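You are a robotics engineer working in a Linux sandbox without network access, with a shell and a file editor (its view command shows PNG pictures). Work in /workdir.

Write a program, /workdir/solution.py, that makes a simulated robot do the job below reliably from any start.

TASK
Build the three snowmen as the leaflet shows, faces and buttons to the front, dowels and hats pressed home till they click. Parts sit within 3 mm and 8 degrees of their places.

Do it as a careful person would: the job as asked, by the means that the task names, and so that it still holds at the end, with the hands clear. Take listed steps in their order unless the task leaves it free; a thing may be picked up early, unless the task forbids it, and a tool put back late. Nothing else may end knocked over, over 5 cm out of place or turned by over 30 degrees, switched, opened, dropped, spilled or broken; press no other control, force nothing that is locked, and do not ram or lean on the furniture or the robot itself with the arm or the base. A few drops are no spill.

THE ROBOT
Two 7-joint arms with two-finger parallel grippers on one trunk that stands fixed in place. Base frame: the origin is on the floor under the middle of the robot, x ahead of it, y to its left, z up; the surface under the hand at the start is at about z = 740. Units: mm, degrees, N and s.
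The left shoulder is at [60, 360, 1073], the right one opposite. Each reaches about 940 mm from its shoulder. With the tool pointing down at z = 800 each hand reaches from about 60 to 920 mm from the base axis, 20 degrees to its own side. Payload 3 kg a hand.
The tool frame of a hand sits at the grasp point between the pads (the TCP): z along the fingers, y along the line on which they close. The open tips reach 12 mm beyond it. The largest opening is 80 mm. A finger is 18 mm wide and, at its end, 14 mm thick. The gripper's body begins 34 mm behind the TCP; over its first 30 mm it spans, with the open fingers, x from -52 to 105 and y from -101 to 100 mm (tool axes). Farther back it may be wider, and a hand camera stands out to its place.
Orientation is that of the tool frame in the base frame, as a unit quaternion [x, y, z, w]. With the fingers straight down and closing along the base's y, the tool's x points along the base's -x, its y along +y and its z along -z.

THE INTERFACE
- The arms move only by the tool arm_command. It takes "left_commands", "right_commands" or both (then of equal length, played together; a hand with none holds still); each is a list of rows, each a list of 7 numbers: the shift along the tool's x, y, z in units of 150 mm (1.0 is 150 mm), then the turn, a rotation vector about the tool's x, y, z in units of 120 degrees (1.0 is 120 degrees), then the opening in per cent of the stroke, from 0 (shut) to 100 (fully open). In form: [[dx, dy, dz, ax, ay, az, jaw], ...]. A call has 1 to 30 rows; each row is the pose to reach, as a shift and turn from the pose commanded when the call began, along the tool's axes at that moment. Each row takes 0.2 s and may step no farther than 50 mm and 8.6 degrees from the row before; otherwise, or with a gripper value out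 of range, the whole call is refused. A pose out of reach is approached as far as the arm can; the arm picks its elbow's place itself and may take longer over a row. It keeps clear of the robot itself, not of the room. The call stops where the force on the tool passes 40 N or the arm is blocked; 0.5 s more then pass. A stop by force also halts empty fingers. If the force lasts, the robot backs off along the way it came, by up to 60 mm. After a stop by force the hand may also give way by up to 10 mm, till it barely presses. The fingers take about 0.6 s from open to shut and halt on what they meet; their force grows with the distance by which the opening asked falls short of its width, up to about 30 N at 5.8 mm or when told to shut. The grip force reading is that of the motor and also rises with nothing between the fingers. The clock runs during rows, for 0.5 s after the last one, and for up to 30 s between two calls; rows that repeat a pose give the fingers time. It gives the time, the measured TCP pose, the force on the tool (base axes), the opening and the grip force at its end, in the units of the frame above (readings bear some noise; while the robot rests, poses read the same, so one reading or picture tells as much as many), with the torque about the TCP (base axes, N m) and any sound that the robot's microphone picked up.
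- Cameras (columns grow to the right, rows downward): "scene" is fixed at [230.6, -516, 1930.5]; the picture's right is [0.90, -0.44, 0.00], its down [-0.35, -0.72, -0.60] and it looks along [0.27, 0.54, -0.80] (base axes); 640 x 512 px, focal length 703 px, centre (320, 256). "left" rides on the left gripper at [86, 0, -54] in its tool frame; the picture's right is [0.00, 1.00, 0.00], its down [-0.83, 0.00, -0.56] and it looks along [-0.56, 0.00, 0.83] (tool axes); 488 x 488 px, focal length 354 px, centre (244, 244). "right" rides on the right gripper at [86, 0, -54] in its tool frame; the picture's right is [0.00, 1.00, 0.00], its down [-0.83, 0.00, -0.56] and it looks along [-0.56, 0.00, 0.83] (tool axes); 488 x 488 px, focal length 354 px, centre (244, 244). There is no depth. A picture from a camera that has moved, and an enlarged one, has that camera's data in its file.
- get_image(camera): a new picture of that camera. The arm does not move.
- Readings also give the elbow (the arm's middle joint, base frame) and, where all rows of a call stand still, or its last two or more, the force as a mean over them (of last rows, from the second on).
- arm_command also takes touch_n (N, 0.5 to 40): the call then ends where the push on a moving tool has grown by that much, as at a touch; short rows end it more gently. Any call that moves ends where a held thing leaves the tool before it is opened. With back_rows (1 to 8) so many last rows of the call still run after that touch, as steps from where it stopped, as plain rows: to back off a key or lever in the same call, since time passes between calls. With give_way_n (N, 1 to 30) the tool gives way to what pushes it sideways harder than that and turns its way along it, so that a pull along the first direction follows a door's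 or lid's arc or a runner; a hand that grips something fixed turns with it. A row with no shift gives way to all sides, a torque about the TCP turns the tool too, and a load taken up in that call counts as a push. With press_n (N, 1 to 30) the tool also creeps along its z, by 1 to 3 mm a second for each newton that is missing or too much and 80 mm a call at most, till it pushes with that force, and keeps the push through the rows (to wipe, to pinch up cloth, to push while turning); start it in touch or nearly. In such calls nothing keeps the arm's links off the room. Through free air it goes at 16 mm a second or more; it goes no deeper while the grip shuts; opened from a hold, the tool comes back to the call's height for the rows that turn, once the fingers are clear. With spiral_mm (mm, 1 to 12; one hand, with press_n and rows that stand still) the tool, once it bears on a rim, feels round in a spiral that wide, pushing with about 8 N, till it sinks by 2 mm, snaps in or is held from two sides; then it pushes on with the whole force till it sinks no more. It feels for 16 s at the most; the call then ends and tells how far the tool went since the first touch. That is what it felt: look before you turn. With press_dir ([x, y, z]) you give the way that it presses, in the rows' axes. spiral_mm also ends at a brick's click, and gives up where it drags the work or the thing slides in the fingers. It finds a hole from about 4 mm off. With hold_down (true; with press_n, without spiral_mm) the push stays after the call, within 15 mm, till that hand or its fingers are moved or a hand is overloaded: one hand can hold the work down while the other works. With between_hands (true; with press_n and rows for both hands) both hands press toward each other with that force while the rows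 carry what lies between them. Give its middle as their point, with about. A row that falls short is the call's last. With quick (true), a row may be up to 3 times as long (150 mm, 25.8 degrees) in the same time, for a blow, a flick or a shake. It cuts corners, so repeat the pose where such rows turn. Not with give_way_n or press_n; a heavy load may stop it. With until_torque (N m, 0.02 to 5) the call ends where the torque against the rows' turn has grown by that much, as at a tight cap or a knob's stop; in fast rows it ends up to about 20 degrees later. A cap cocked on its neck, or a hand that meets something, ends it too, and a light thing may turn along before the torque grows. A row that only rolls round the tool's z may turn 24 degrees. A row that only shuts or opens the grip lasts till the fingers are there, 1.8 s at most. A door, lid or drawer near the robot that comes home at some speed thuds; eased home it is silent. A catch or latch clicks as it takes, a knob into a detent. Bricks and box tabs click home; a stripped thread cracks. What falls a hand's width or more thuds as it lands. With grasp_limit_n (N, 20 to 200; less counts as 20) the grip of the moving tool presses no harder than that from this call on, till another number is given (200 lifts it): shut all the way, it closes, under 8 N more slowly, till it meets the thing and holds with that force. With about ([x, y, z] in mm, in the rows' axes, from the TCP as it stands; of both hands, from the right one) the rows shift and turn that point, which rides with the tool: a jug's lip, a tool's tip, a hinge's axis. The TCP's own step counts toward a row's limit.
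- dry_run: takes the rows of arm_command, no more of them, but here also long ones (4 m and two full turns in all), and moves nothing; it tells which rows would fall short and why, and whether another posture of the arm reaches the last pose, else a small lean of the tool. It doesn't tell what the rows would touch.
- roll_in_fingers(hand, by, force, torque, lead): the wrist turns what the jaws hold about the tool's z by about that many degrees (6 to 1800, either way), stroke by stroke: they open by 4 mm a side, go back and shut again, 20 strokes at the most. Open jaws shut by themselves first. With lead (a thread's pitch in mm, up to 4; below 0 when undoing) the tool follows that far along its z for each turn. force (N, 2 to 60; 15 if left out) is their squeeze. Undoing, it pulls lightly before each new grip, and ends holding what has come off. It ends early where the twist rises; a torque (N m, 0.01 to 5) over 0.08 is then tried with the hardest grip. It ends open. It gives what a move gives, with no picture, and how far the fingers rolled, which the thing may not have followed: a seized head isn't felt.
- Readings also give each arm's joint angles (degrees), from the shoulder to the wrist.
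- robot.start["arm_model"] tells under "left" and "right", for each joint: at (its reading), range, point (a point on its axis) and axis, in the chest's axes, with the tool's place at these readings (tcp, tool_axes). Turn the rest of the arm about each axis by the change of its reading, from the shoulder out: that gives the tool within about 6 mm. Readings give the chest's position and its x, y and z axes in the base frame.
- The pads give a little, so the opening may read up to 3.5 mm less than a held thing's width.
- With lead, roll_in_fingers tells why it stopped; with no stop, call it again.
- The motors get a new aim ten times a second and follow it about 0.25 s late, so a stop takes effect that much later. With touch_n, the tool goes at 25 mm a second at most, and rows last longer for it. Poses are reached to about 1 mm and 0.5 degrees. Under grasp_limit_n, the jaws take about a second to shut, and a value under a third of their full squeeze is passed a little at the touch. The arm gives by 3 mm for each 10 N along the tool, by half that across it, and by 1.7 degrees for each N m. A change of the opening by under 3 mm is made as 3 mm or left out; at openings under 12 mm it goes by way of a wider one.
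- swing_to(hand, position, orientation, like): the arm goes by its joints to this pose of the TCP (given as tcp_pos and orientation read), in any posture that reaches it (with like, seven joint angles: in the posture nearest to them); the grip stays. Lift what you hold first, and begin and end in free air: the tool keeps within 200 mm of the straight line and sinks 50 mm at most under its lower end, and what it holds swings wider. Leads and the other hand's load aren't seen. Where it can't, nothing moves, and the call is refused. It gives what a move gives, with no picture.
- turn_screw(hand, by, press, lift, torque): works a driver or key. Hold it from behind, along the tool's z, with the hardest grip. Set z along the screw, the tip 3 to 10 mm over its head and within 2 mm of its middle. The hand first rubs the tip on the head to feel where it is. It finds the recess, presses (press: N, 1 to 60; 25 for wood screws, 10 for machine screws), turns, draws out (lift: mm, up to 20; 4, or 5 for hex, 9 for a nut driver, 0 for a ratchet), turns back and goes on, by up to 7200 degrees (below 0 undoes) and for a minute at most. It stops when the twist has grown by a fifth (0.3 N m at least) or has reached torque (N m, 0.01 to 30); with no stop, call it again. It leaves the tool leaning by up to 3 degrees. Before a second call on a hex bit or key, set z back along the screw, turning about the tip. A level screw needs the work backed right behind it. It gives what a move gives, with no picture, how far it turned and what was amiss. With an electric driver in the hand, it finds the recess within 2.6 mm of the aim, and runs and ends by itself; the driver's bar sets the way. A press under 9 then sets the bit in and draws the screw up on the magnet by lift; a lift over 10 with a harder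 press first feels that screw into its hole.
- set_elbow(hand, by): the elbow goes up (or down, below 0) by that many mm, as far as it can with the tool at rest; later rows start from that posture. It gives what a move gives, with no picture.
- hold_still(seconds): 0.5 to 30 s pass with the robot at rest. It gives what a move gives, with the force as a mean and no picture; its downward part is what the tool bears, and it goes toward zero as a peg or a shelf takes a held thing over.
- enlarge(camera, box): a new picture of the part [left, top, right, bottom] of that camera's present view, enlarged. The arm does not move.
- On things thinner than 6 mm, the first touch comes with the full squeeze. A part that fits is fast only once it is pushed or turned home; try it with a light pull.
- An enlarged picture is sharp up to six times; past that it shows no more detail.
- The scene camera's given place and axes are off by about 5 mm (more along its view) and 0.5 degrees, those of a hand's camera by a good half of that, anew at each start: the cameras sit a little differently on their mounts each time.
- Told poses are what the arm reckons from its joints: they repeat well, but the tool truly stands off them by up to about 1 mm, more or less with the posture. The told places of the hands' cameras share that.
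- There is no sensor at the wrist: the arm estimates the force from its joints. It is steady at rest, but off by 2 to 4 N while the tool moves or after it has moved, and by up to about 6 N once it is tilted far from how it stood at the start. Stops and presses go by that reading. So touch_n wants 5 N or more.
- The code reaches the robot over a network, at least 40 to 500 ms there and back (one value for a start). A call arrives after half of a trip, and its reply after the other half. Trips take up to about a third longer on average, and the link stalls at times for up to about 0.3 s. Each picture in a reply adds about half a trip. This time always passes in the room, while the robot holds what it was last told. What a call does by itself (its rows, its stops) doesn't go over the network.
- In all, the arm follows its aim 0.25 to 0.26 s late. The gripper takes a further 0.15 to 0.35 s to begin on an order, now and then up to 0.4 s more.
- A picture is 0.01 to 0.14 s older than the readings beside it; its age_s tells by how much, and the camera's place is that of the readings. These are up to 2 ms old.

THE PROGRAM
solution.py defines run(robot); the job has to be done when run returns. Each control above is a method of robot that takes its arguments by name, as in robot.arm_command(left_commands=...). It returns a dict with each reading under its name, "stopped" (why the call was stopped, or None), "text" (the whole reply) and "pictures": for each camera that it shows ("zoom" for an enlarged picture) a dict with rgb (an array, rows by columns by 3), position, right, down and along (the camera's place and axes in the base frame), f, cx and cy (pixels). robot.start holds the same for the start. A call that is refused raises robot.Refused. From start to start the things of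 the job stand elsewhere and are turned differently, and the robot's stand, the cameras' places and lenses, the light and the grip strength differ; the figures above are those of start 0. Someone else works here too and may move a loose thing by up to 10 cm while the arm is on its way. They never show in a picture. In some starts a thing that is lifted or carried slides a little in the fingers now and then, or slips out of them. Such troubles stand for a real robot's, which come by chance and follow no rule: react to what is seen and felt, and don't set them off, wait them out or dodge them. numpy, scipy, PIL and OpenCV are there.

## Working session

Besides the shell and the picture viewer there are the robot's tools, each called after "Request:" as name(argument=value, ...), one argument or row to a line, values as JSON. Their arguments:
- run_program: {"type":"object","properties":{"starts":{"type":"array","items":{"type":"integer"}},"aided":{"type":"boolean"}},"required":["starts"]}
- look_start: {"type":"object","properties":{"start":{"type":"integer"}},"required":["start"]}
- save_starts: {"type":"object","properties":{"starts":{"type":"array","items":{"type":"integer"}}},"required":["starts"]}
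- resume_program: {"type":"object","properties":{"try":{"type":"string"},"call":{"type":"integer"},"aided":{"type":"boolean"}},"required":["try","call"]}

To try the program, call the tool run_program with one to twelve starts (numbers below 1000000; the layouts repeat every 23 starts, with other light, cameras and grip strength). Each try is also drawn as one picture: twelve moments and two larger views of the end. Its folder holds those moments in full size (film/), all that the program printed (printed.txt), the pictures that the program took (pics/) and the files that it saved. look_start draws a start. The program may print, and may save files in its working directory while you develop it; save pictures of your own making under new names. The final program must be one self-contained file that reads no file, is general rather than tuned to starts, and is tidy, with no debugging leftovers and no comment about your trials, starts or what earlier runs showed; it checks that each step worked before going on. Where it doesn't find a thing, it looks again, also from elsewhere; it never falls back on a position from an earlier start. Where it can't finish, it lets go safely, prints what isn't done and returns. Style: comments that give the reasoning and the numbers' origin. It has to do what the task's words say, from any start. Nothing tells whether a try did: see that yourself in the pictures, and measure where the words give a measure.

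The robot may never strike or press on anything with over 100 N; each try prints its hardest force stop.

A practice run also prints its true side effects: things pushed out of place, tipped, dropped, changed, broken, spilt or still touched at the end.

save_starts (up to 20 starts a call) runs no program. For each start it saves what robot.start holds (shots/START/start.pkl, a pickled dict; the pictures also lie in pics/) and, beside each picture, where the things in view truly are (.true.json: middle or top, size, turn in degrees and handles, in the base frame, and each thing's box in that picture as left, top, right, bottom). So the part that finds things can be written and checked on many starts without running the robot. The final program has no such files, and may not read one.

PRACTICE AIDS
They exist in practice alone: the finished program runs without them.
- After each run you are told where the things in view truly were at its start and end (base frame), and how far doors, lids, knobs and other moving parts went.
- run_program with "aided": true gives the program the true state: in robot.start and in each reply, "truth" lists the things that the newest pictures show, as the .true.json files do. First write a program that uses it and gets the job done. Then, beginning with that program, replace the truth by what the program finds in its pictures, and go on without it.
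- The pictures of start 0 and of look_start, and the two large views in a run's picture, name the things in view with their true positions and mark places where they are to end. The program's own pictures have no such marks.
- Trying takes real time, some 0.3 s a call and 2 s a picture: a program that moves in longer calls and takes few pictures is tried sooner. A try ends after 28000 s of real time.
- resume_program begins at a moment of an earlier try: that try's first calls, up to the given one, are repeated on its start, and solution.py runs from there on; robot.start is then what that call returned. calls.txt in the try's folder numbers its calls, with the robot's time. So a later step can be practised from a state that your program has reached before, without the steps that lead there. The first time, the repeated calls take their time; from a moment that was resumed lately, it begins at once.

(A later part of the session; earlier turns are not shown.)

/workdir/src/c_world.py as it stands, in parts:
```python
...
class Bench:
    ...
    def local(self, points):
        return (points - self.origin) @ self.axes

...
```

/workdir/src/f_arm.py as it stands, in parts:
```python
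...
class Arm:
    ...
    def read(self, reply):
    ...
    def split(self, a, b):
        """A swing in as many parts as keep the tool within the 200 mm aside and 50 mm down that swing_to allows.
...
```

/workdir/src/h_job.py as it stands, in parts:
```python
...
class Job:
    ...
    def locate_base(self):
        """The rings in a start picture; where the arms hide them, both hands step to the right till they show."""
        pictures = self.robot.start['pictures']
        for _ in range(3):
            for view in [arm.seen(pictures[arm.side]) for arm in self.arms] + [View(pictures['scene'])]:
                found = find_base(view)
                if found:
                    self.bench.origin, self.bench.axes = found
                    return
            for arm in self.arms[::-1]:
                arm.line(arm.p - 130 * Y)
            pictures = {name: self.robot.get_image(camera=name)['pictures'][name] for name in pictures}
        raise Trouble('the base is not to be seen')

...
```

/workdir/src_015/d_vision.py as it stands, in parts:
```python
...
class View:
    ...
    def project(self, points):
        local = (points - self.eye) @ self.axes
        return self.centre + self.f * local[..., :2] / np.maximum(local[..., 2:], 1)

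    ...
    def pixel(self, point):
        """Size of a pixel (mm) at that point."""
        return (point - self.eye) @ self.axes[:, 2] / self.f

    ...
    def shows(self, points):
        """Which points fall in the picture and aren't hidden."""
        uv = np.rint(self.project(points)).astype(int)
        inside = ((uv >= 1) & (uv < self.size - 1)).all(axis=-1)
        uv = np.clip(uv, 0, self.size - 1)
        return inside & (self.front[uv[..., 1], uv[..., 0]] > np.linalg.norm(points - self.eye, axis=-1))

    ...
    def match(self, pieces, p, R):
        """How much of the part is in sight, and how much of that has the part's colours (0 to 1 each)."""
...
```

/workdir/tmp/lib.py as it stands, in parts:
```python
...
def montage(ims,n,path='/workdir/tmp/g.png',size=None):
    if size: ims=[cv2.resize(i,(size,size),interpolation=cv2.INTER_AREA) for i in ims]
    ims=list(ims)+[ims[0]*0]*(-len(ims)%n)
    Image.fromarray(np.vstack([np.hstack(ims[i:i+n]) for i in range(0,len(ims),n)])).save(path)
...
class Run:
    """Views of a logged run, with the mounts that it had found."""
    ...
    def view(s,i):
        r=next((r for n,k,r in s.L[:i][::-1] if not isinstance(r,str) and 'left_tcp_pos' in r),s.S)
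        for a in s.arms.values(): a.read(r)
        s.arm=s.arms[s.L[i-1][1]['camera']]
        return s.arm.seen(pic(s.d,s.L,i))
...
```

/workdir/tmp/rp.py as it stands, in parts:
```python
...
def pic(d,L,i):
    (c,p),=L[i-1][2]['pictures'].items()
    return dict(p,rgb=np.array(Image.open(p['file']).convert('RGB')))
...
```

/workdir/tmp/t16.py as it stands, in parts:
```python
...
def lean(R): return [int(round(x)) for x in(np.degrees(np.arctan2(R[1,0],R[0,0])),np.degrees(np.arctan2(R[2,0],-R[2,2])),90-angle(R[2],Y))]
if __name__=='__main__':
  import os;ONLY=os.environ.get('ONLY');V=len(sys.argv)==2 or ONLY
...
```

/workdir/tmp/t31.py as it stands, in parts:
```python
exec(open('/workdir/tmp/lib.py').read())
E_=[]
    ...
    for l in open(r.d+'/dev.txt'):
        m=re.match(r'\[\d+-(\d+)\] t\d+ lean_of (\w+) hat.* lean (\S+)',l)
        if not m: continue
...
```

Request:
run_program(
  starts=[46,48,49,50,51,55,56,64,65,66],
  aided=true,
)

```text
start 46: the program ran to its end; ended at 1178 s after 670 calls; force stops 0; side effects: none; picture: runs/016_start46/film.png
truly, at the start (base frame, mm): red buttoned ball middle [660.0, 556.0, 774.0], turned -52.0 degrees; red buttoned belly middle [511.0, 280.0, 769.0], turned 79.0 degrees; red scarf ring middle [745.0, 176.0, 760.0], turned -90.0 degrees; red cheeked head middle [634.0, 403.0, 765.0], turned 162.0 degrees; green buttoned ball middle [526.0, 444.0, 770.0], turned -106.0 degrees; green buttoned belly middle [762.0, 634.0, 757.0], turned 167.0 degrees; green scarf ring middle [745.0, 106.0, 760.0], turned -90.0 degrees; green cheeked head middle [636.0, 662.0, 754.0], turned -156.0 degrees; blue buttoned ball middle [681.0, 326.0, 767.0], turned -167.0 degrees; blue buttoned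 belly middle [704.0, 382.0, 764.0], turned -13.0 degrees; blue scarf ring middle [745.0, 246.0, 760.0], turned -90.0 degrees; blue cheeked head middle [551.0, 378.0, 761.0], turned -53.0 degrees; red tipped dowel middle [745.0, -144.0, 830.0], turned -90.0 degrees; red banded hat middle [615.0, -184.0, 762.0], turned -90.0 degrees; green tipped dowel middle [745.0, -204.0, 822.0], turned -90.0 degrees; green banded hat middle [595.0, -34.0, 761.0], turned -90.0 degrees
truly, at the end (base frame, mm): red buttoned ball middle [599.0, 261.0, 794.0], turned -90.0 degrees; red buttoned belly middle [600.0, 261.0, 839.0], turned -90.0 degrees; red scarf ring middle [600.0, 261.0, 863.0], turned -115.0 degrees; red cheeked head middle [594.0, 261.0, 883.0], turned -90.0 degrees; green buttoned ball middle [526.0, 444.0, 770.0], turned -106.0 degrees; green buttoned belly middle [440.0, 555.0, 757.0], turned -176.0 degrees; green scarf ring middle [745.0, 106.0, 760.0], turned -90.0 degrees; green cheeked head middle [576.0, 560.0, 763.0], turned -171.0 degrees; blue buttoned ball middle [683.0, 326.0, 767.0], turned -169.0 degrees; blue buttoned belly middle [704.0, 382.0, 764.0], turned -13.0 degrees; blue scarf ring middle [745.0, 246.0, 760.0], turned -90.0 degrees; blue cheeked head middle [550.0, 378.0, 761.0], turned -53.0 degrees; red banded hat middle [599.0, 261.0, 913.0], turned -102.0 degrees; green tipped dowel middle [764.0, -68.0, 775.0], turned -34.0 degrees; green banded hat middle [595.0, -34.0, 761.0], turned -90.0 degrees; blue tipped dowel middle [600.0, 87.0, 815.0], turned -72.0 degrees
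truly, parts that move: stock room door turns from 0 (shut) to 100 (open) degrees: 92 at the start, 92 to 92 on the way, 92 at the end
The red dowel: dropped on purpose
The green dowel: dropped on purpose
The green dowel is not to be found.
The blue dowel: dropped on purpose
The green dowel is not to be found.
The blue ball: no free way for the arm
The blue ball: no free way for the arm
The blue ball: no free way for the arm
The blue ball: no free way for the arm
The blue ball: no free way for the arm
The blue ball: no free way for the arm
The blue ball: no free way for the arm
The blue ball: no free way for the arm
The blue ball: no free way for the arm
The blue ball: no free way for the arm
The blue ball: no free way for the arm
The blue ball: no free way for the arm
The blue ball: no free way for the arm
The blue ball: no free way for the arm
The blue ball: no free way for the arm
The blue ball: no free way for the arm
The blue ball: no free way for the arm
The blue ball: no free way for the arm
The blue ball: no free way for the arm
The blue ball: no free way for the arm
The blue ball: no free way for the arm
The blue ball: no free way for the arm
The blue ball: no free way for the arm
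The blue ball: no free way for the arm
The red scarf: dropped on purpose
The red head: dropped on purpose
The red hat is not to be found.
The red hat: it is no longer where it was
Not done: green dowel, green ball, blue ball, green belly, blue belly, green scarf, blue scarf, green head, blue head, green hat, blue hat

start 48: the program ran to its end; ended at 1260 s after 712 calls; force stops 0; side effects: none; picture: runs/016_start48/film.png
truly, at the start (base frame, mm): red buttoned ball middle [752.0, 328.0, 774.0], turned 127.0 degrees; red buttoned belly middle [537.0, 358.0, 769.0], turned -150.0 degrees; red scarf ring middle [745.0, 176.0, 760.0], turned -90.0 degrees; red cheeked head middle [775.0, 429.0, 765.0], turned -44.0 degrees; green buttoned ball middle [491.0, 550.0, 770.0], turned -79.0 degrees; green buttoned belly middle [775.0, 536.0, 766.0], turned 34.0 degrees; green scarf ring middle [745.0, 106.0, 760.0], turned -90.0 degrees; green cheeked head middle [770.0, 592.0, 763.0], turned -90.0 degrees; blue buttoned ball middle [686.0, 644.0, 758.0], turned -17.0 degrees; blue buttoned belly middle [639.0, 459.0, 764.0], turned -26.0 degrees; blue scarf ring middle [745.0, 246.0, 760.0], turned -90.0 degrees; blue cheeked head middle [606.0, 381.0, 761.0], turned -53.0 degrees; red tipped dowel middle [745.0, -144.0, 830.0], turned -90.0 degrees; red banded hat middle [597.0, -168.0, 762.0], turned 179.0 degrees; green tipped dowel middle [745.0, -204.0, 822.0], turned -90.0 degrees; green banded hat middle [595.0, -34.0, 761.0], turned -90.0 degrees
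truly, at the end (base frame, mm): red buttoned ball middle [599.0, 261.0, 794.0], turned -90.0 degrees; red buttoned belly middle [599.0, 261.0, 839.0], turned -90.0 degrees; red scarf ring middle [599.0, 261.0, 863.0], turned -132.0 degrees; red cheeked head middle [594.0, 261.0, 883.0], turned -90.0 degrees; green buttoned ball middle [600.0, 171.0, 790.0], turned -90.0 degrees; green buttoned belly middle [599.0, 171.0, 828.0], turned -90.0 degrees; green scarf ring middle [599.0, 171.0, 850.0], turned -124.0 degrees; green cheeked head middle [593.0, 171.0, 868.0], turned -91.0 degrees; blue buttoned ball middle [686.0, 644.0, 758.0], turned -17.0 degrees; blue buttoned belly middle [639.0, 459.0, 764.0], turned -26.0 degrees; blue scarf ring middle [652.0, 424.0, 753.0], turned 87.0 degrees; blue cheeked head middle [610.0, 384.0, 761.0], turned -70.0 degrees; red banded hat middle [599.0, 261.0, 913.0], turned -173.0 degrees; green banded hat middle [599.0, 171.0, 894.0], turned -119.0 degrees; blue tipped dowel middle [705.0, -95.0, 753.0], turned -2.0 degrees; blue banded hat middle [612.0, -94.0, 759.0], turned 101.0 degrees
The blue dowel: dropped on purpose
The blue dowel is not to be found.
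The blue dowel is not to be found.
The green ball: dropped on purpose
The red belly: dropped on purpose
The red scarf: dropped on purpose
The green scarf: dropped on purpose
The green scarf: no grasp is free
The green scarf: dropped on purpose
The green scarf: no grasp is free
The green scarf: no grasp is free
The green scarf: no grasp is free
The red hat: the snowman leans
The red hat: the snowman leans
The green hat: the snowman leans
Not done: blue dowel, blue ball, blue belly, blue scarf, blue head, blue hat

start 49: the program ran to its end; ended at 1631 s after 812 calls; force stops 0; side effects: none; picture: runs/016_start49/film.png
truly, at the start (base frame, mm): red buttoned ball middle [770.0, 456.0, 774.0], turned -77.0 degrees; red buttoned belly middle [422.0, 260.0, 760.0], turned -85.0 degrees; red scarf ring middle [745.0, 126.0, 760.0], turned -90.0 degrees; red cheeked head middle [712.0, 594.0, 756.0], turned 159.0 degrees; green buttoned ball middle [497.0, 152.0, 770.0], turned 23.0 degrees; green buttoned belly middle [627.0, 406.0, 766.0], turned -168.0 degrees; green scarf ring middle [745.0, 56.0, 760.0], turned -90.0 degrees; green cheeked head middle [686.0, 302.0, 763.0], turned -50.0 degrees; blue buttoned ball middle [769.0, 285.0, 767.0], turned -172.0 degrees; blue buttoned belly middle [769.0, 390.0, 764.0], turned -168.0 degrees; blue scarf ring middle [745.0, 196.0, 760.0], turned -90.0 degrees; blue cheeked head middle [532.0, 343.0, 761.0], turned -109.0 degrees; red tipped dowel middle [745.0, -194.0, 830.0], turned -90.0 degrees; red banded hat middle [615.0, -234.0, 762.0], turned -90.0 degrees; green tipped dowel middle [745.0, -254.0, 822.0], turned -90.0 degrees; green banded hat middle [575.0, -105.0, 761.0],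 turned 140.0 degrees
truly, at the end (base frame, mm): red buttoned ball middle [601.0, 211.0, 794.0], turned -88.0 degrees; red buttoned belly middle [600.0, 211.0, 839.0], turned -92.0 degrees; red scarf ring middle [600.0, 211.0, 863.0], turned -124.0 degrees; red cheeked head middle [595.0, 211.0, 883.0], turned -90.0 degrees; green buttoned ball middle [601.0, 121.0, 790.0], turned -90.0 degrees; green buttoned belly middle [601.0, 122.0, 828.0], turned -90.0 degrees; green scarf ring middle [625.0, 162.0, 773.0], turned -120.0 degrees; green cheeked head middle [686.0, 302.0, 763.0], turned -50.0 degrees; blue buttoned ball middle [601.0, 38.0, 787.0], turned -89.0 degrees; blue buttoned belly middle [601.0, 38.0, 819.0], turned -90.0 degrees; blue scarf ring middle [601.0, 38.0, 837.0], turned -120.0 degrees; blue cheeked head middle [595.0, 38.0, 854.0], turned -89.0 degrees; red banded hat middle [600.0, 212.0, 913.0], turned 19.0 degrees; green tipped dowel middle [601.0, 121.0, 823.0], turned -67.0 degrees; green banded hat middle [575.0, -105.0, 761.0], turned 140.0 degrees; blue banded hat middle [601.0, 38.0, 877.0], turned 3.0 degrees
The blue dowel: dropped on purpose
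The blue ball: dropped on purpose
The red belly: dropped on purpose
The green scarf: dropped on purpose
The green scarf: no grasp is free
The green scarf: no grasp is free
The green scarf: no grasp is free
The green scarf: no grasp is free
The green scarf: no grasp is free
The green scarf: no grasp is free
The green scarf: no grasp is free
The green scarf: no grasp is free
The green scarf: no grasp is free
The green scarf: no grasp is free
The green scarf: no grasp is free
The green scarf: no grasp is free
The green scarf: no grasp is free
The green scarf: no grasp is free
The green scarf: no grasp is free
The green scarf: no grasp is free
The green scarf: no grasp is free
The green scarf: no grasp is free
The green scarf: no grasp is free
The green scarf: no grasp is free
The green scarf: no grasp is free
The green scarf: no grasp is free
The green scarf: no grasp is free
The blue hat: the snowman leans
Not done: green scarf, green head, green hat

start 50: the program ran to its end; ended at 1500 s after 891 calls; force stops 0; side effects: none; picture: runs/016_start50/film.png
truly, at the start (base frame, mm): red buttoned ball middle [744.0, 545.0, 774.0], turned 101.0 degrees; red buttoned belly middle [615.0, 438.0, 769.0], turned -17.0 degrees; red scarf ring middle [795.0, 126.0, 760.0], turned -90.0 degrees; red cheeked head middle [782.0, 344.0, 765.0], turned 105.0 degrees; green buttoned ball middle [539.0, 503.0, 770.0], turned 137.0 degrees; green buttoned belly middle [826.0, 513.0, 766.0], turned 160.0 degrees; green scarf ring middle [795.0, 56.0, 760.0], turned -90.0 degrees; green cheeked head middle [693.0, 350.0, 763.0], turned 62.0 degrees; blue buttoned ball middle [884.0, 349.0, 758.0], turned -75.0 degrees; blue buttoned belly middle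 [710.0, 421.0, 764.0], turned -52.0 degrees; blue scarf ring middle [795.0, 196.0, 760.0], turned -90.0 degrees; blue cheeked head middle [581.0, 367.0, 761.0], turned -168.0 degrees; red tipped dowel middle [795.0, -194.0, 830.0], turned -90.0 degrees; red banded hat middle [665.0, -234.0, 762.0], turned -90.0 degrees; green tipped dowel middle [795.0, -254.0, 822.0], turned -90.0 degrees; green banded hat middle [645.0, -84.0, 761.0], turned -90.0 degrees
truly, at the end (base frame, mm): red buttoned ball middle [744.0, 545.0, 774.0], turned 101.0 degrees; red buttoned belly middle [615.0, 438.0, 769.0], turned -17.0 degrees; red scarf ring middle [810.0, 158.0, 759.0], turned 34.0 degrees; red cheeked head middle [782.0, 344.0, 765.0], turned 105.0 degrees; green buttoned ball middle [650.0, 121.0, 790.0], turned -34.0 degrees; green buttoned belly middle [650.0, 121.0, 829.0], turned -34.0 degrees; green scarf ring middle [651.0, 121.0, 850.0], turned -57.0 degrees; green cheeked head middle [649.0, 116.0, 868.0], turned -25.0 degrees; blue buttoned ball middle [650.0, 39.0, 787.0], turned -89.0 degrees; blue buttoned belly middle [650.0, 39.0, 819.0], turned -92.0 degrees; blue scarf ring middle [650.0, 39.0, 837.0], turned -134.0 degrees; blue cheeked head middle [644.0, 39.0, 854.0], turned -97.0 degrees; red tipped dowel middle [748.0, 172.0, 764.0], turned 73.0 degrees; red banded hat middle [665.0, -234.0, 762.0], turned -90.0 degrees; green banded hat middle [652.0, 120.0, 895.0], turned -150.0 degrees; blue banded hat middle [649.0, 39.0, 877.0], turned 53.0 degrees
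The red dowel: dropped on purpose
The red dowel: the fingers did not close on it
The red dowel: it is not on its snowman
The red dowel is not to be found.
The red dowel is not to be found.
The blue ball: dropped on purpose
The green belly: stopped (left hand): the held thing left the tool; the commanded pose is now the measured one
The blue scarf: dropped on purpose
The blue hat: dropped on purpose
The green hat: the snowman leans
The green hat: the snowman leans
The green hat: the snowman leans
The green hat: the snowman leans
The green hat: the snowman leans
The green hat: the snowman leans
The green hat: the snowman leans
The green hat: the snowman leans
The green hat: the snowman leans
The green hat: the snowman leans
The green hat: the snowman leans
The green hat: the snowman leans
The blue hat: the snowman leans
Not done: red dowel, red ball, red belly, red scarf, red head, red hat, green hat

start 51: the program ran to its end; ended at 1323 s after 872 calls; force stops 0; side effects: none; picture: runs/016_start51/film.png
truly, at the start (base frame, mm): red buttoned ball middle [684.0, 644.0, 765.0], turned 71.0 degrees; red buttoned belly middle [560.0, 343.0, 769.0], turned 173.0 degrees; red scarf ring middle [795.0, 176.0, 760.0], turned -90.0 degrees; red cheeked head middle [723.0, 537.0, 765.0], turned -114.0 degrees; green buttoned ball middle [612.0, 545.0, 770.0], turned -91.0 degrees; green buttoned belly middle [778.0, 391.0, 766.0], turned 0.0 degrees; green scarf ring middle [795.0, 106.0, 760.0], turned -90.0 degrees; green cheeked head middle [753.0, 452.0, 763.0], turned -139.0 degrees; blue buttoned ball middle [844.0, 383.0, 767.0], turned -102.0 degrees; blue buttoned belly middle [841.0, 652.0, 755.0], turned 174.0 degrees; blue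 scarf ring middle [795.0, 246.0, 760.0], turned -90.0 degrees; blue cheeked head middle [548.0, 445.0, 761.0], turned -62.0 degrees; red tipped dowel middle [795.0, -144.0, 830.0], turned -90.0 degrees; red banded hat middle [665.0, -184.0, 762.0], turned -90.0 degrees; green tipped dowel middle [795.0, -204.0, 822.0], turned -90.0 degrees; green banded hat middle [645.0, -34.0, 761.0], turned -90.0 degrees
truly, at the end (base frame, mm): red buttoned ball middle [651.0, 260.0, 794.0], turned -89.0 degrees; red buttoned belly middle [651.0, 260.0, 839.0], turned -90.0 degrees; red scarf ring middle [650.0, 260.0, 863.0], turned -121.0 degrees; red cheeked head middle [645.0, 260.0, 883.0], turned -90.0 degrees; green buttoned ball middle [650.0, 170.0, 790.0], turned -89.0 degrees; green buttoned belly middle [650.0, 170.0, 828.0], turned -90.0 degrees; green scarf ring middle [651.0, 170.0, 850.0], turned -123.0 degrees; green cheeked head middle [645.0, 171.0, 868.0], turned -90.0 degrees; blue buttoned ball middle [650.0, 87.0, 787.0], turned -90.0 degrees; blue buttoned belly middle [651.0, 87.0, 819.0], turned -89.0 degrees; blue scarf ring middle [704.0, 136.0, 753.0], turned -115.0 degrees; red banded hat middle [650.0, 260.0, 913.0], turned -112.0 degrees; green banded hat middle [651.0, 171.0, 894.0], turned 179.0 degrees; blue tipped dowel middle [650.0, 87.0, 816.0], turned -57.0 degrees; blue banded hat middle [665.0, -109.0, 759.0], turned -90.0 degrees; stock room door middle [685.0, -618.0, 999.0], turned to 92.0 degrees (shut 0.0, open 100.0)
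truly, parts that move: stock room door turns from 0 (shut) to 100 (open) degrees: 92 at the start, 92 to 92 on the way, 92 at the end
The red scarf: dropped on purpose
The green scarf: dropped on purpose
The blue scarf: dropped on purpose
The blue scarf is not to be found.
The blue scarf is not to be found.
The red hat: the snowman leans
The green hat: dropped on purpose
The green hat is not to be found.
The green hat: the snowman leans
Not done: blue scarf, blue head, blue hat

start 55: the program ran to its end; ended at 1476 s after 874 calls; force stops 0; side effects: none; picture: runs/016_start55/film.png
truly, at the start (base frame, mm): red buttoned ball middle [700.0, 443.0, 774.0], turned -138.0 degrees; red buttoned belly middle [495.0, 131.0, 760.0], turned -137.0 degrees; red scarf ring middle [795.0, 126.0, 760.0], turned -90.0 degrees; red cheeked head middle [687.0, 345.0, 765.0], turned 175.0 degrees; green buttoned ball middle [545.0, 224.0, 770.0], turned 46.0 degrees; green buttoned belly middle [830.0, 539.0, 766.0], turned 50.0 degrees; green scarf ring middle [795.0, 56.0, 760.0], turned -90.0 degrees; green cheeked head middle [792.0, 613.0, 754.0], turned -127.0 degrees; blue buttoned ball middle [781.0, 343.0, 767.0], turned 54.0 degrees; blue buttoned belly middle [783.0, 407.0, 764.0], turned 85.0 degrees; blue scarf ring middle [795.0, 196.0, 760.0], turned -90.0 degrees; blue cheeked head middle [563.0, 494.0, 761.0], turned -53.0 degrees; red tipped dowel middle [795.0, -194.0, 830.0], turned -90.0 degrees; red banded hat middle [645.0, -220.0, 762.0], turned 42.0 degrees; green tipped dowel middle [795.0, -254.0, 822.0], turned -90.0 degrees; green banded hat middle [645.0, -84.0, 761.0], turned -90.0 degrees
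truly, at the end (base frame, mm): red buttoned ball middle [651.0, 212.0, 794.0], turned -91.0 degrees; red buttoned belly middle [651.0, 212.0, 839.0], turned -90.0 degrees; red scarf ring middle [708.0, 163.0, 753.0], turned -53.0 degrees; red cheeked head middle [687.0, 346.0, 765.0], turned 175.0 degrees; green buttoned ball middle [650.0, 122.0, 790.0], turned -90.0 degrees; green buttoned belly middle [651.0, 122.0, 829.0], turned -90.0 degrees; green scarf ring middle [651.0, 122.0, 850.0], turned -109.0 degrees; green cheeked head middle [647.0, 122.0, 868.0], turned -90.0 degrees; blue buttoned ball middle [916.0, 393.0, 760.0], turned 81.0 degrees; blue buttoned belly middle [783.0, 407.0, 764.0], turned 85.0 degrees; blue scarf ring middle [795.0, 196.0, 760.0], turned -90.0 degrees; blue cheeked head middle [563.0, 494.0, 761.0], turned -53.0 degrees; red tipped dowel middle [651.0, 212.0, 832.0], turned -84.0 degrees; red banded hat middle [645.0, -220.0, 762.0], turned 42.0 degrees; green tipped dowel middle [651.0, 122.0, 824.0], turned -52.0 degrees; green banded hat middle [575.0, -3.0, 763.0], turned 137.0 degrees
The blue dowel: dropped on purpose
The blue dowel is not to be found.
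The blue dowel is not to be found.
The red ball: dropped on purpose
The green ball: dropped on purpose
The green belly: dropped on purpose
The red scarf: dropped on purpose
The red scarf: no grasp is free
The red scarf: the fingers did not close on it
The red scarf is not to be found.
The red scarf is not to be found.
The green hat: dropped on purpose
The green hat: dropped on purpose
The green hat is not to be found.
The green hat is not to be found.
Not done: blue dowel, blue ball, blue belly, red scarf, blue scarf, red head, blue head, red hat, green hat, blue hat

start 56: the program ran to its end; ended at 1599 s after 921 calls; force stops 0; side effects: none; picture: runs/016_start56/film.png
truly, at the start (base frame, mm): red buttoned ball middle [717.0, 504.0, 774.0], turned -3.0 degrees; red buttoned belly middle [550.0, 362.0, 769.0], turned 102.0 degrees; red scarf ring middle [795.0, 176.0, 760.0], turned -90.0 degrees; red cheeked head middle [829.0, 648.0, 756.0], turned 72.0 degrees; green buttoned ball middle [546.0, 231.0, 770.0], turned -9.0 degrees; green buttoned belly middle [810.0, 525.0, 766.0], turned 38.0 degrees; green scarf ring middle [795.0, 106.0, 760.0], turned -90.0 degrees; green cheeked head middle [735.0, 393.0, 763.0], turned 20.0 degrees; blue buttoned ball middle [800.0, 386.0, 767.0], turned -136.0 degrees; blue buttoned belly middle [674.0, 647.0, 755.0], turned 5.0 degrees; blue scarf ring middle [795.0, 246.0, 760.0], turned -90.0 degrees; blue cheeked head middle [658.0, 361.0, 761.0], turned 170.0 degrees; red tipped dowel middle [795.0, -144.0, 830.0], turned -90.0 degrees; red banded hat middle [665.0, -184.0, 762.0], turned -90.0 degrees; green tipped dowel middle [795.0, -204.0, 822.0], turned -90.0 degrees;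 green banded hat middle [645.0, -56.0, 761.0], turned 151.0 degrees
truly, at the end (base frame, mm): red buttoned ball middle [649.0, 262.0, 794.0], turned -90.0 degrees; red buttoned belly middle [649.0, 262.0, 839.0], turned -90.0 degrees; red scarf ring middle [649.0, 261.0, 863.0], turned -124.0 degrees; red cheeked head middle [644.0, 262.0, 883.0], turned -90.0 degrees; green buttoned ball middle [649.0, 171.0, 790.0], turned -90.0 degrees; green buttoned belly middle [649.0, 171.0, 828.0], turned -90.0 degrees; green scarf ring middle [650.0, 171.0, 850.0], turned -86.0 degrees; green cheeked head middle [644.0, 171.0, 868.0], turned -92.0 degrees; blue buttoned ball middle [650.0, 89.0, 787.0], turned -91.0 degrees; blue buttoned belly middle [649.0, 88.0, 819.0], turned -91.0 degrees; blue scarf ring middle [650.0, 89.0, 837.0], turned -110.0 degrees; blue cheeked head middle [644.0, 88.0, 854.0], turned -90.0 degrees; red tipped dowel middle [649.0, 261.0, 832.0], turned 63.0 degrees; red banded hat middle [618.0, 209.0, 782.0], turned 157.0 degrees; green banded hat middle [650.0, 171.0, 894.0], turned 142.0 degrees; blue banded hat middle [649.0, 88.0, 877.0], turned -94.0 degrees
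The red dowel: dropped on purpose
The red dowel: the fingers did not close on it
The green dowel: dropped on purpose
The blue dowel: stopped (right hand): the held thing left the tool; the commanded pose is now the measured one
The green scarf: it is no longer where it was
The green scarf: the fingers did not close on it
The green scarf: it is no longer where it was
The green scarf: dropped on purpose
The green head: dropped on purpose
The red hat: dropped on purpose
The red hat is not to be found.
The blue hat: dropped on purpose
The red hat is not to be found.
The green hat: the snowman leans
Not done: red hat

start 64: the program ran to its end; ended at 1948 s after 1086 calls; force stops 0; side effects: none; picture: runs/016_start64/film.png
truly, at the start (base frame, mm): red buttoned ball middle [640.0, 588.0, 774.0], turned 75.0 degrees; red buttoned belly middle [487.0, 214.0, 769.0], turned 7.0 degrees; red scarf ring middle [745.0, 176.0, 760.0], turned -90.0 degrees; red cheeked head middle [727.0, 469.0, 765.0], turned 169.0 degrees; green buttoned ball middle [588.0, 511.0, 770.0], turned 7.0 degrees; green buttoned belly middle [763.0, 575.0, 766.0], turned -4.0 degrees; green scarf ring middle [745.0, 106.0, 760.0], turned -90.0 degrees; green cheeked head middle [654.0, 353.0, 763.0], turned 50.0 degrees; blue buttoned ball middle [650.0, 442.0, 767.0], turned 74.0 degrees; blue buttoned belly middle [728.0, 650.0, 755.0], turned 102.0 degrees; blue scarf ring middle [745.0, 246.0, 760.0], turned -90.0 degrees; blue cheeked head middle [401.0, 569.0, 752.0], turned 170.0 degrees; red tipped dowel middle [745.0, -144.0, 830.0], turned -90.0 degrees; red banded hat middle [615.0, -184.0, 762.0], turned -90.0 degrees; green tipped dowel middle [745.0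, -204.0, 822.0], turned -90.0 degrees; green banded hat middle [603.0, -25.0, 761.0], turned 1.0 degrees
truly, at the end (base frame, mm): red buttoned ball middle [600.0, 261.0, 794.0], turned -89.0 degrees; red buttoned belly middle [600.0, 261.0, 839.0], turned -88.0 degrees; red scarf ring middle [601.0, 260.0, 863.0], turned -119.0 degrees; red cheeked head middle [595.0, 261.0, 883.0], turned -89.0 degrees; green buttoned ball middle [600.0, 172.0, 790.0], turned -88.0 degrees; green buttoned belly middle [601.0, 171.0, 828.0], turned -90.0 degrees; green scarf ring middle [601.0, 171.0, 850.0], turned -128.0 degrees; green cheeked head middle [596.0, 172.0, 868.0], turned -90.0 degrees; blue buttoned ball middle [601.0, 88.0, 787.0], turned -90.0 degrees; blue buttoned belly middle [601.0, 88.0, 819.0], turned -89.0 degrees; blue scarf ring middle [600.0, 88.0, 837.0], turned -149.0 degrees; blue cheeked head middle [595.0, 88.0, 854.0], turned -88.0 degrees; red banded hat middle [601.0, 261.0, 913.0], turned 41.0 degrees; green tipped dowel middle [600.0, 171.0, 823.0], turned -51.0 degrees; green banded hat middle [541.0, 139.0, 761.0], turned 71.0 degrees; blue banded hat middle [600.0, 88.0, 877.0], turned -90.0 degrees
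The green dowel: dropped on purpose
The red ball: dropped on purpose
The red scarf: dropped on purpose
The green scarf: dropped on purpose
The green scarf: no grasp is free
The green scarf: dropped on purpose
The green scarf: no grasp is free
The green scarf: no grasp is free
The green scarf: no grasp is free
The green scarf: no grasp is free
The green scarf: no grasp is free
The green scarf: no grasp is free
The green scarf: no grasp is free
The green scarf: no grasp is free
The green scarf: something is in the way of the fingers
The green scarf: no grasp is free
The green scarf: no grasp is free
The green scarf: no grasp is free
The green scarf: no grasp is free
The green scarf: no grasp is free
The green scarf: no grasp is free
The green scarf: no grasp is free
The green scarf: no grasp is free
The green scarf: no grasp is free
The green scarf: no grasp is free
The red hat: dropped on purpose
The red hat is not to be found.
The green hat: dropped on purpose
The green hat is not to be found.
The blue hat: dropped on purpose
The blue hat: the snowman leans
The green hat is not to be found.
Not done: green hat

start 65: the program ran to its end; ended at 1677 s after 860 calls; force stops 0; side effects: none; picture: runs/016_start65/film.png
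truly, at the start (base frame, mm): red buttoned ball middle [767.0, 561.0, 774.0], turned -164.0 degrees; red buttoned belly middle [417.0, 548.0, 762.0], turned 74.0 degrees; red scarf ring middle [795.0, 126.0, 760.0], turned -90.0 degrees; red cheeked head middle [745.0, 268.0, 765.0], turned 92.0 degrees; green buttoned ball middle [639.0, 469.0, 770.0], turned -84.0 degrees; green buttoned belly middle [678.0, 599.0, 757.0], turned -93.0 degrees; green scarf ring middle [795.0, 56.0, 760.0], turned -90.0 degrees; green cheeked head middle [831.0, 489.0, 763.0], turned 136.0 degrees; blue buttoned ball middle [729.0, 386.0, 767.0], turned 101.0 degrees; blue buttoned belly middle [729.0, 470.0, 764.0], turned -25.0 degrees; blue scarf ring middle [795.0, 196.0, 760.0], turned -90.0 degrees; blue cheeked head middle [543.0, 428.0, 761.0], turned -43.0 degrees; red tipped dowel middle [795.0, -194.0, 830.0], turned -90.0 degrees; red banded hat middle [665.0, -234.0, 762.0], turned -90.0 degrees; green tipped dowel middle [795.0, -254.0, 822.0], turned -90.0 degrees; green banded hat middle [640.0, -94.0, 761.0], turned 99.0 degrees
truly, at the end (base frame, mm): red buttoned ball middle [649.0, 211.0, 794.0], turned -90.0 degrees; red buttoned belly middle [649.0, 211.0, 839.0], turned -89.0 degrees; red scarf ring middle [649.0, 211.0, 863.0], turned -112.0 degrees; red cheeked head middle [643.0, 211.0, 883.0], turned -90.0 degrees; green buttoned ball middle [649.0, 121.0, 790.0], turned -91.0 degrees; green buttoned belly middle [650.0, 121.0, 828.0], turned -92.0 degrees; green scarf ring middle [649.0, 121.0, 850.0], turned -120.0 degrees; green cheeked head middle [644.0, 121.0, 868.0], turned -91.0 degrees; blue buttoned ball middle [729.0, 386.0, 767.0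], turned 101.0 degrees; blue buttoned belly middle [729.0, 470.0, 764.0], turned -25.0 degrees; blue scarf ring middle [795.0, 196.0, 760.0], turned -90.0 degrees; blue cheeked head middle [543.0, 428.0, 761.0], turned -43.0 degrees; red banded hat middle [648.0, 211.0, 913.0], turned -92.0 degrees; green tipped dowel middle [649.0, 121.0, 823.0], turned -146.0 degrees; green banded hat middle [649.0, 121.0, 893.0], turned 112.0 degrees; blue tipped dowel middle [758.0, -128.0, 753.0], turned 137.0 degrees
The green dowel: dropped on purpose
The green dowel: stopped (right hand): the held thing left the tool; the commanded pose is now the measured one
The green dowel: no grasp is free
The green dowel: no grasp is free
The green dowel: no grasp is free
The green dowel: no grasp is free
The green dowel: no grasp is free
The green dowel: no grasp is free
The green dowel: no grasp is free
The green dowel: it is no longer where it was
The green dowel: it does not go in
The blue dowel: dropped on purpose
The blue dowel is not to be found.
The blue dowel is not to be found.
The red scarf: dropped on purpose
The green scarf: dropped on purpose
The red hat: the snowman leans
The green hat: stopped (right hand): the held thing left the tool; the commanded pose is now the measured one
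Not done: blue dowel, blue ball, blue belly, blue scarf, blue head, blue hat

start 66: the program ran to its end; ended at 2195 s after 1160 calls; force stops 0; side effects: none; picture: runs/016_start66/film.png
truly, at the start (base frame, mm): red buttoned ball middle [661.0, 608.0, 774.0], turned 166.0 degrees; red buttoned belly middle [467.0, 548.0, 762.0], turned -21.0 degrees; red scarf ring middle [745.0, 176.0, 760.0], turned -90.0 degrees; red cheeked head middle [775.0, 356.0, 765.0], turned -139.0 degrees; green buttoned ball middle [510.0, 473.0, 770.0], turned 110.0 degrees; green buttoned belly middle [743.0, 605.0, 766.0], turned 104.0 degrees; green scarf ring middle [745.0, 106.0, 760.0], turned -90.0 degrees; green cheeked head middle [658.0, 440.0, 763.0], turned 68.0 degrees; blue buttoned ball middle [680.0, 317.0, 767.0], turned -102.0 degrees; blue buttoned belly middle [782.0, 428.0, 764.0], turned -17.0 degrees; blue scarf ring middle [745.0, 246.0, 760.0], turned -90.0 degrees; blue cheeked head middle [566.0, 552.0, 761.0], turned -46.0 degrees; red tipped dowel middle [745.0, -144.0, 830.0], turned -90.0 degrees; red banded hat middle [615.0, -184.0, 762.0], turned -90.0 degrees; green tipped dowel middle [745.0, -204.0, 822.0], turned -90.0 degrees; green banded hat middle [595.0, -34.0, 761.0], turned -90.0 degrees
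truly, at the end (base frame, mm): green cheeked head middle [658.0, 440.0, 763.0], turned 68.0 degrees; blue buttoned ball middle [600.0, 88.0, 787.0], turned -90.0 degrees; blue buttoned belly middle [600.0, 88.0, 819.0], turned -89.0 degrees; blue cheeked head middle [594.0, 89.0, 854.0], turned -91.0 degrees; red banded hat middle [425.0, 218.0, 756.0], turned 145.0 degrees; green banded hat middle [595.0, -34.0, 761.0], turned -90.0 degrees; blue banded hat middle [599.0, 89.0, 876.0], turned 31.0 degrees; stock room door middle [635.0, -618.0, 999.0], turned to 92.0 degrees (shut 0.0, open 100.0); guest towel middle [754.0, -386.0, 756.0], its own corners [[629.0, -314.0, 741.0], [631.0, -485.0, 741.0], [672.0, -500.0, 741.0], [661.0, -296.0, 741.0]], 30% lying open
truly, parts that move: stock room door turns from 0 (shut) to 100 (open) degrees: 92 at the start, 92 to 92 on the way, 92 at the end
The green dowel: dropped on purpose
The red ball: dropped on purpose
The red ball: it did not come up with the hand
The red scarf: dropped on purpose
The green scarf: dropped on purpose
The green scarf: no grasp is free
The green scarf: dropped on purpose
The green scarf: no grasp is free
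The green scarf: no grasp is free
The green scarf: no grasp is free
The green scarf: no grasp is free
The green scarf: no grasp is free
The green scarf: no grasp is free
The green scarf: no grasp is free
The green scarf: no grasp is free
The green scarf: no grasp is free
The green scarf: no grasp is free
The green scarf: no grasp is free
The green scarf: no grasp is free
The green scarf: no grasp is free
The green scarf: no grasp is free
The green scarf: no grasp is free
The green scarf: no grasp is free
The green scarf: no grasp is free
The green scarf: no grasp is free
The green scarf: no grasp is free
The green scarf: no grasp is free
The green scarf: no grasp is free
The red hat: dropped on purpose
The red hat is not to be found.
The blue head: it sits 0.0 mm high and 180 degrees turned
The blue head: it sits 0.0 mm high and 180 degrees turned
The blue hat: dropped on purpose
The blue hat: its dowel is not to be seen
The red hat is not to be found.
Not done: green scarf, green head, red hat, green hat
```

```bash
cd /workdir && cp -r src src_016
for r in 46 48 49 50 51 55 56 64 65 66; do echo "== $r: $(grep DROP runs/016_start$r/dev.txt | cut -c6- | sed 's/\. */ /g; s/  */ /g' | tr '\n' ';')"; done; cat tmp/rp.py
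```

```text
== 46: red dowel 0 3 [ 138 -318 1009 ];green dowel 0 3 [ 114 -258 970 ];blue dowel 0 0 [ 154 -261 911 ];red scarf 1 0 [ 25 130 928 ];red head 0 3 [ 50 159 958 ];
== 48: blue dowel 0 3 [ 109 -204 913 ];green ball 0 3 [ 18 202 919 ];red belly 0 3 [-23 145 895 ];red scarf 0 3 [110 -13 895 ];green scarf 0 6 [ 30 43 951 ];blue scarf 0 6 [ 48 269 811 ];
== 49: blue dowel 0 0 [ 146 -261 912 ];blue ball 0 3 [ 73 22 972 ];red belly 1 0 [ 39 126 945 ];green scarf 1 0 [ 24 37 928 ];
== 50: red dowel 0 3 [ 141 -318 1010 ];blue ball 0 6 [206 143 859 ];blue scarf 0 0 [146 71 815 ];blue hat 0 0 [ 17 -284 820 ];
== 51: red scarf 0 0 [144 1 815 ];green scarf 0 6 [ 30 43 951 ];blue scarf 0 85 [ 53 -39 913 ];green hat 0 85 [ 52 -95 946 ];
== 55: blue dowel 0 3 [ 109 -203 912 ];red ball 0 6 [ 60 210 880 ];green ball 0 3 [-108 84 889 ];green belly 1 0 [-160 260 811 ];red scarf 0 85 [ 55 35 928 ];green hat 0 3 [ 37 -146 857 ];blue hat 0 3 [ -72 -125 877 ];
== 56: red dowel 0 6 [ 69 -95 983 ];green dowel 0 0 [ 143 -380 929 ];green scarf 0 0 [143 -82 818 ];green head 0 85 [ 57 13 918 ];red hat 0 85 [ -31 31 1079 ];blue hat 0 85 [ 45 -136 919 ];
== 64: green dowel 0 0 [ 146 -381 929 ];red ball 0 0 [ 40 414 829 ];red scarf 1 0 [ 24 130 928 ];green scarf 0 85 [ 27 40 937 ];blue scarf 1 0 [-60 280 808 ];red hat 0 85 [ -22 44 1105 ];green hat 0 6 [-16 -66 964 ];blue hat 0 3 [ 35 -232 851 ];
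== 65: green dowel 0 3 [ 97 -313 951 ];blue dowel 1 0 [ -0 -86 914 ];red scarf 0 0 [146 2 815 ];green scarf 0 6 [ 30 43 952 ];
== 66: green dowel 0 0 [ 146 -380 929 ];red ball 0 0 [ 61 432 829 ];red scarf 1 0 [ 36 51 928 ];green scarf 0 85 [ 26 40 937 ];blue scarf 1 0 [-160 380 799 ];red hat 0 85 [ -21 48 1111 ];blue hat 0 3 [ 44 -220 852 ];
# replay: python3 tmp/rp.py RUN  (uses the run's own solution.py up to call N, then hands over the job object)
import pickle,sys,glob,time,os,json
import numpy as np
from PIL import Image
class Stop(BaseException): pass
def load(run):
    d=f'/workdir/runs/{run}';S,L=pickle.load(open(d+'/log.pkl','rb'))
    for c,p in S['pictures'].items(): p['rgb']=np.array(Image.open(f'{d}/pics/000_{c}.png').convert('RGB'))
    fs=iter(sorted((f for f in glob.glob(d+'/pics/*.png') if '/000_' not in f),key=lambda f:int(os.path.basename(f).split('_')[0])))
    for n,k,r in L:
        if not isinstance(r,str):
            for p in r['pictures'].values(): p['file']=next(fs,None)
    return d,S,L
def pic(d,L,i):
    (c,p),=L[i-1][2]['pictures'].items()
    return dict(p,rgb=np.array(Image.open(p['file']).convert('RGB')))
class Replay:
    class Refused(Exception): pass
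    def __init__(s,run,upto): s.d,s.start,s.L=load(run);s.i=0;s.upto=upto
    def __getattr__(s,n):
        def f(**k):
            if s.i>=min(s.upto,len(s.L)): raise Stop()
            m,kk,r=s.L[s.i];s.i+=1
            if m!=n: print('DIVERGED at',s.i,m,n);raise Stop()
            if isinstance(r,str): raise s.Refused(r)
            if r['pictures']: r=dict(r,pictures={c:pic(s.d,s.L,s.i) for c in r['pictures']})
            return r
        return f
```

```bash
cd /workdir && cat > tmp/drops.py <<'E'
# dataset of dropped things: (run, shape name, truth, picture calls)
exec(open('/workdir/tmp/lib.py').read())
def drops(prefix):
    out=[]
    for d in sorted(glob.glob(f'/workdir/runs/{prefix}_*')):
        run=d.split('/')[-1];r=Run(run);call=0
        lines=open(d+'/dev.txt').read().split('\n')
        for j,l in enumerate(lines):
            m=re.match(r'\[\d+-(\d+)\]',l) or re.match(r' +call (\d+)',l)
            if m: call=max(call,int(m[1]))
            if l.startswith('DROP'):
                _,c,k=l.split()[:3]
                nxt=next((int(m[1]) for x in lines[j:] if (m:=re.match(rf'\[(\d+)-\d+\] t\d+ grasp {c} {k}',x))),len(r.L))
                t0=next(int(m[1]) for x in lines[j:] if (m:=re.match(r'\[\d+-(\d+)\]',x)))
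                pics=[]
                for i in range(t0+1,nxt+1):
                    n,kk,rr=r.L[i-1]
                    if n=='get_image':
                        for t in rr.get('truth') or []:
                            if t['name'].split()[0]==c and k in t['name']: pics.append((i,t))
                out.append((r,run,c,k,pics,nxt<len(r.L)))
    return out
if __name__=='__main__':
    ims=[]
    for r,run,c,k,pics,ok in drops(sys.argv[1]):
        if k not in sys.argv[2]: continue
        if not pics: print(run,c,k,'never in view');continue
        best=None
        for i,t in pics[:14]:
            v=r.view(i);p=np.array(t['centre']);uv=v.project(p)
            if v.shows(p[None])[0] and (uv>40).all() and (uv<448).all() and (best is None or v.pixel(p)<best[0]): best=v.pixel(p),i,uv,t
        t=pics[0][1]
        print(run[-2:],c,k,r.bench.local(np.array(t['centre'])).round(),t['tilt'],t['yaw'],len(pics),'pics',ok,best and best[1])
        if best and (not ok or len(sys.argv)>3):
            px,i,uv,t=best;h=(100 if k=='dowel' else 45)/px;im=pic(r.d,r.L,i)['rgb']
            M=np.array([[150/h,0,150-uv[0]*150/h],[0,150/h,150-uv[1]*150/h]]);im=cv2.warpAffine(im,M,(300,300),flags=cv2.INTER_CUBIC)
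            cv2.putText(im,f'{run[-2:]} {c} {i}',(4,14),0,.5,(255,255,0));ims.append(im)
    montage(ims,min(5,len(ims)))
E
python3 tmp/drops.py 016 dowel,hat,scarf
```

```text
46 red dowel [ 209. -320.  764.] 105 -92.0 2 pics True 67
46 green dowel [ 164. -243.  776.] 116 -33.0 89 pics False 138
46 blue dowel [ 149. -261.  814.] 5 -90.0 1 pics True 201
46 red scarf [ 26. 131. 773.] 0 -119.0 2 pics True 391
016_start48 blue dowel never in view
48 red scarf [110. -13. 753.] 0 -102.0 2 pics True 440
48 green scarf [ 30.  43. 773.] 0 -110.0 7 pics True 497
48 blue scarf [ 53. 249. 753.] 180 87.0 19 pics False 573
016_start49 blue dowel never in view
49 green scarf [ 25.  37. 773.] 0 -120.0 42 pics False 508
50 red dowel [ 214. -315.  763.] 105 -90.0 2 pics True 65
50 blue scarf [145.  72. 760.] 0 -90.0 2 pics True 519
016_start50 blue hat never in view
51 red scarf [144.   1. 760.] 0 -92.0 2 pics True 406
51 green scarf [ 31.  43. 773.] 0 -116.0 2 pics True 459
51 blue scarf [ 53. -38. 753.] 0 -115.0 66 pics False 518
51 green hat [123. -99. 763.] 106 -138.0 23 pics True 755
016_start55 blue dowel never in view
55 red scarf [ 56.  35. 762.] 36 -54.0 85 pics False 473
55 green hat [  27. -200.  763.] 106 147.0 38 pics False 731
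016_start55 blue hat never in view
56 red dowel [129. -53. 753.] 90 -53.0 6 pics True 74
56 green dowel [ 143. -379.  822.] 0 -90.0 1 pics True 148
56 green scarf [144. -82. 759.] 32 -106.0 2 pics True 502
56 red hat [-32.  34. 782.] 0 157.0 39 pics False 730
016_start56 blue hat never in view
64 green dowel [ 146. -379.  822.] 0 -90.0 1 pics True 76
64 red scarf [ 24. 129. 773.] 0 -120.0 2 pics True 432
64 green scarf [ 27.  39. 773.] 0 -117.0 29 pics True 485
64 blue scarf [-59. 279. 753.] 0 -96.0 12 pics True 520
64 red hat [-141.  -36.  756.] 104 -57.0 43 pics True 811
64 green hat [-59. -36. 761.] 0 71.0 40 pics False 874
016_start64 blue hat never in view
65 green dowel [  55. -231.  753.] 90 -18.0 2 pics True 81
016_start65 blue dowel never in view
65 red scarf [146.   1. 760.] 0 -90.0 2 pics True 625
65 green scarf [ 30.  44. 773.] 0 -108.0 2 pics True 672
66 green dowel [ 150. -374.  822.] 6 -89.0 1 pics True 75
66 red scarf [ 36.  52. 773.] 0 -54.0 2 pics True 493
66 green scarf [ 27.  40. 773.] 0 -115.0 102 pics False 571
66 blue scarf [-159.  380.  744.] 0 -91.0 21 pics True None
66 red hat [-54.   6. 765.] 104 -92.0 37 pics True 847
016_start66 blue hat never in view
```

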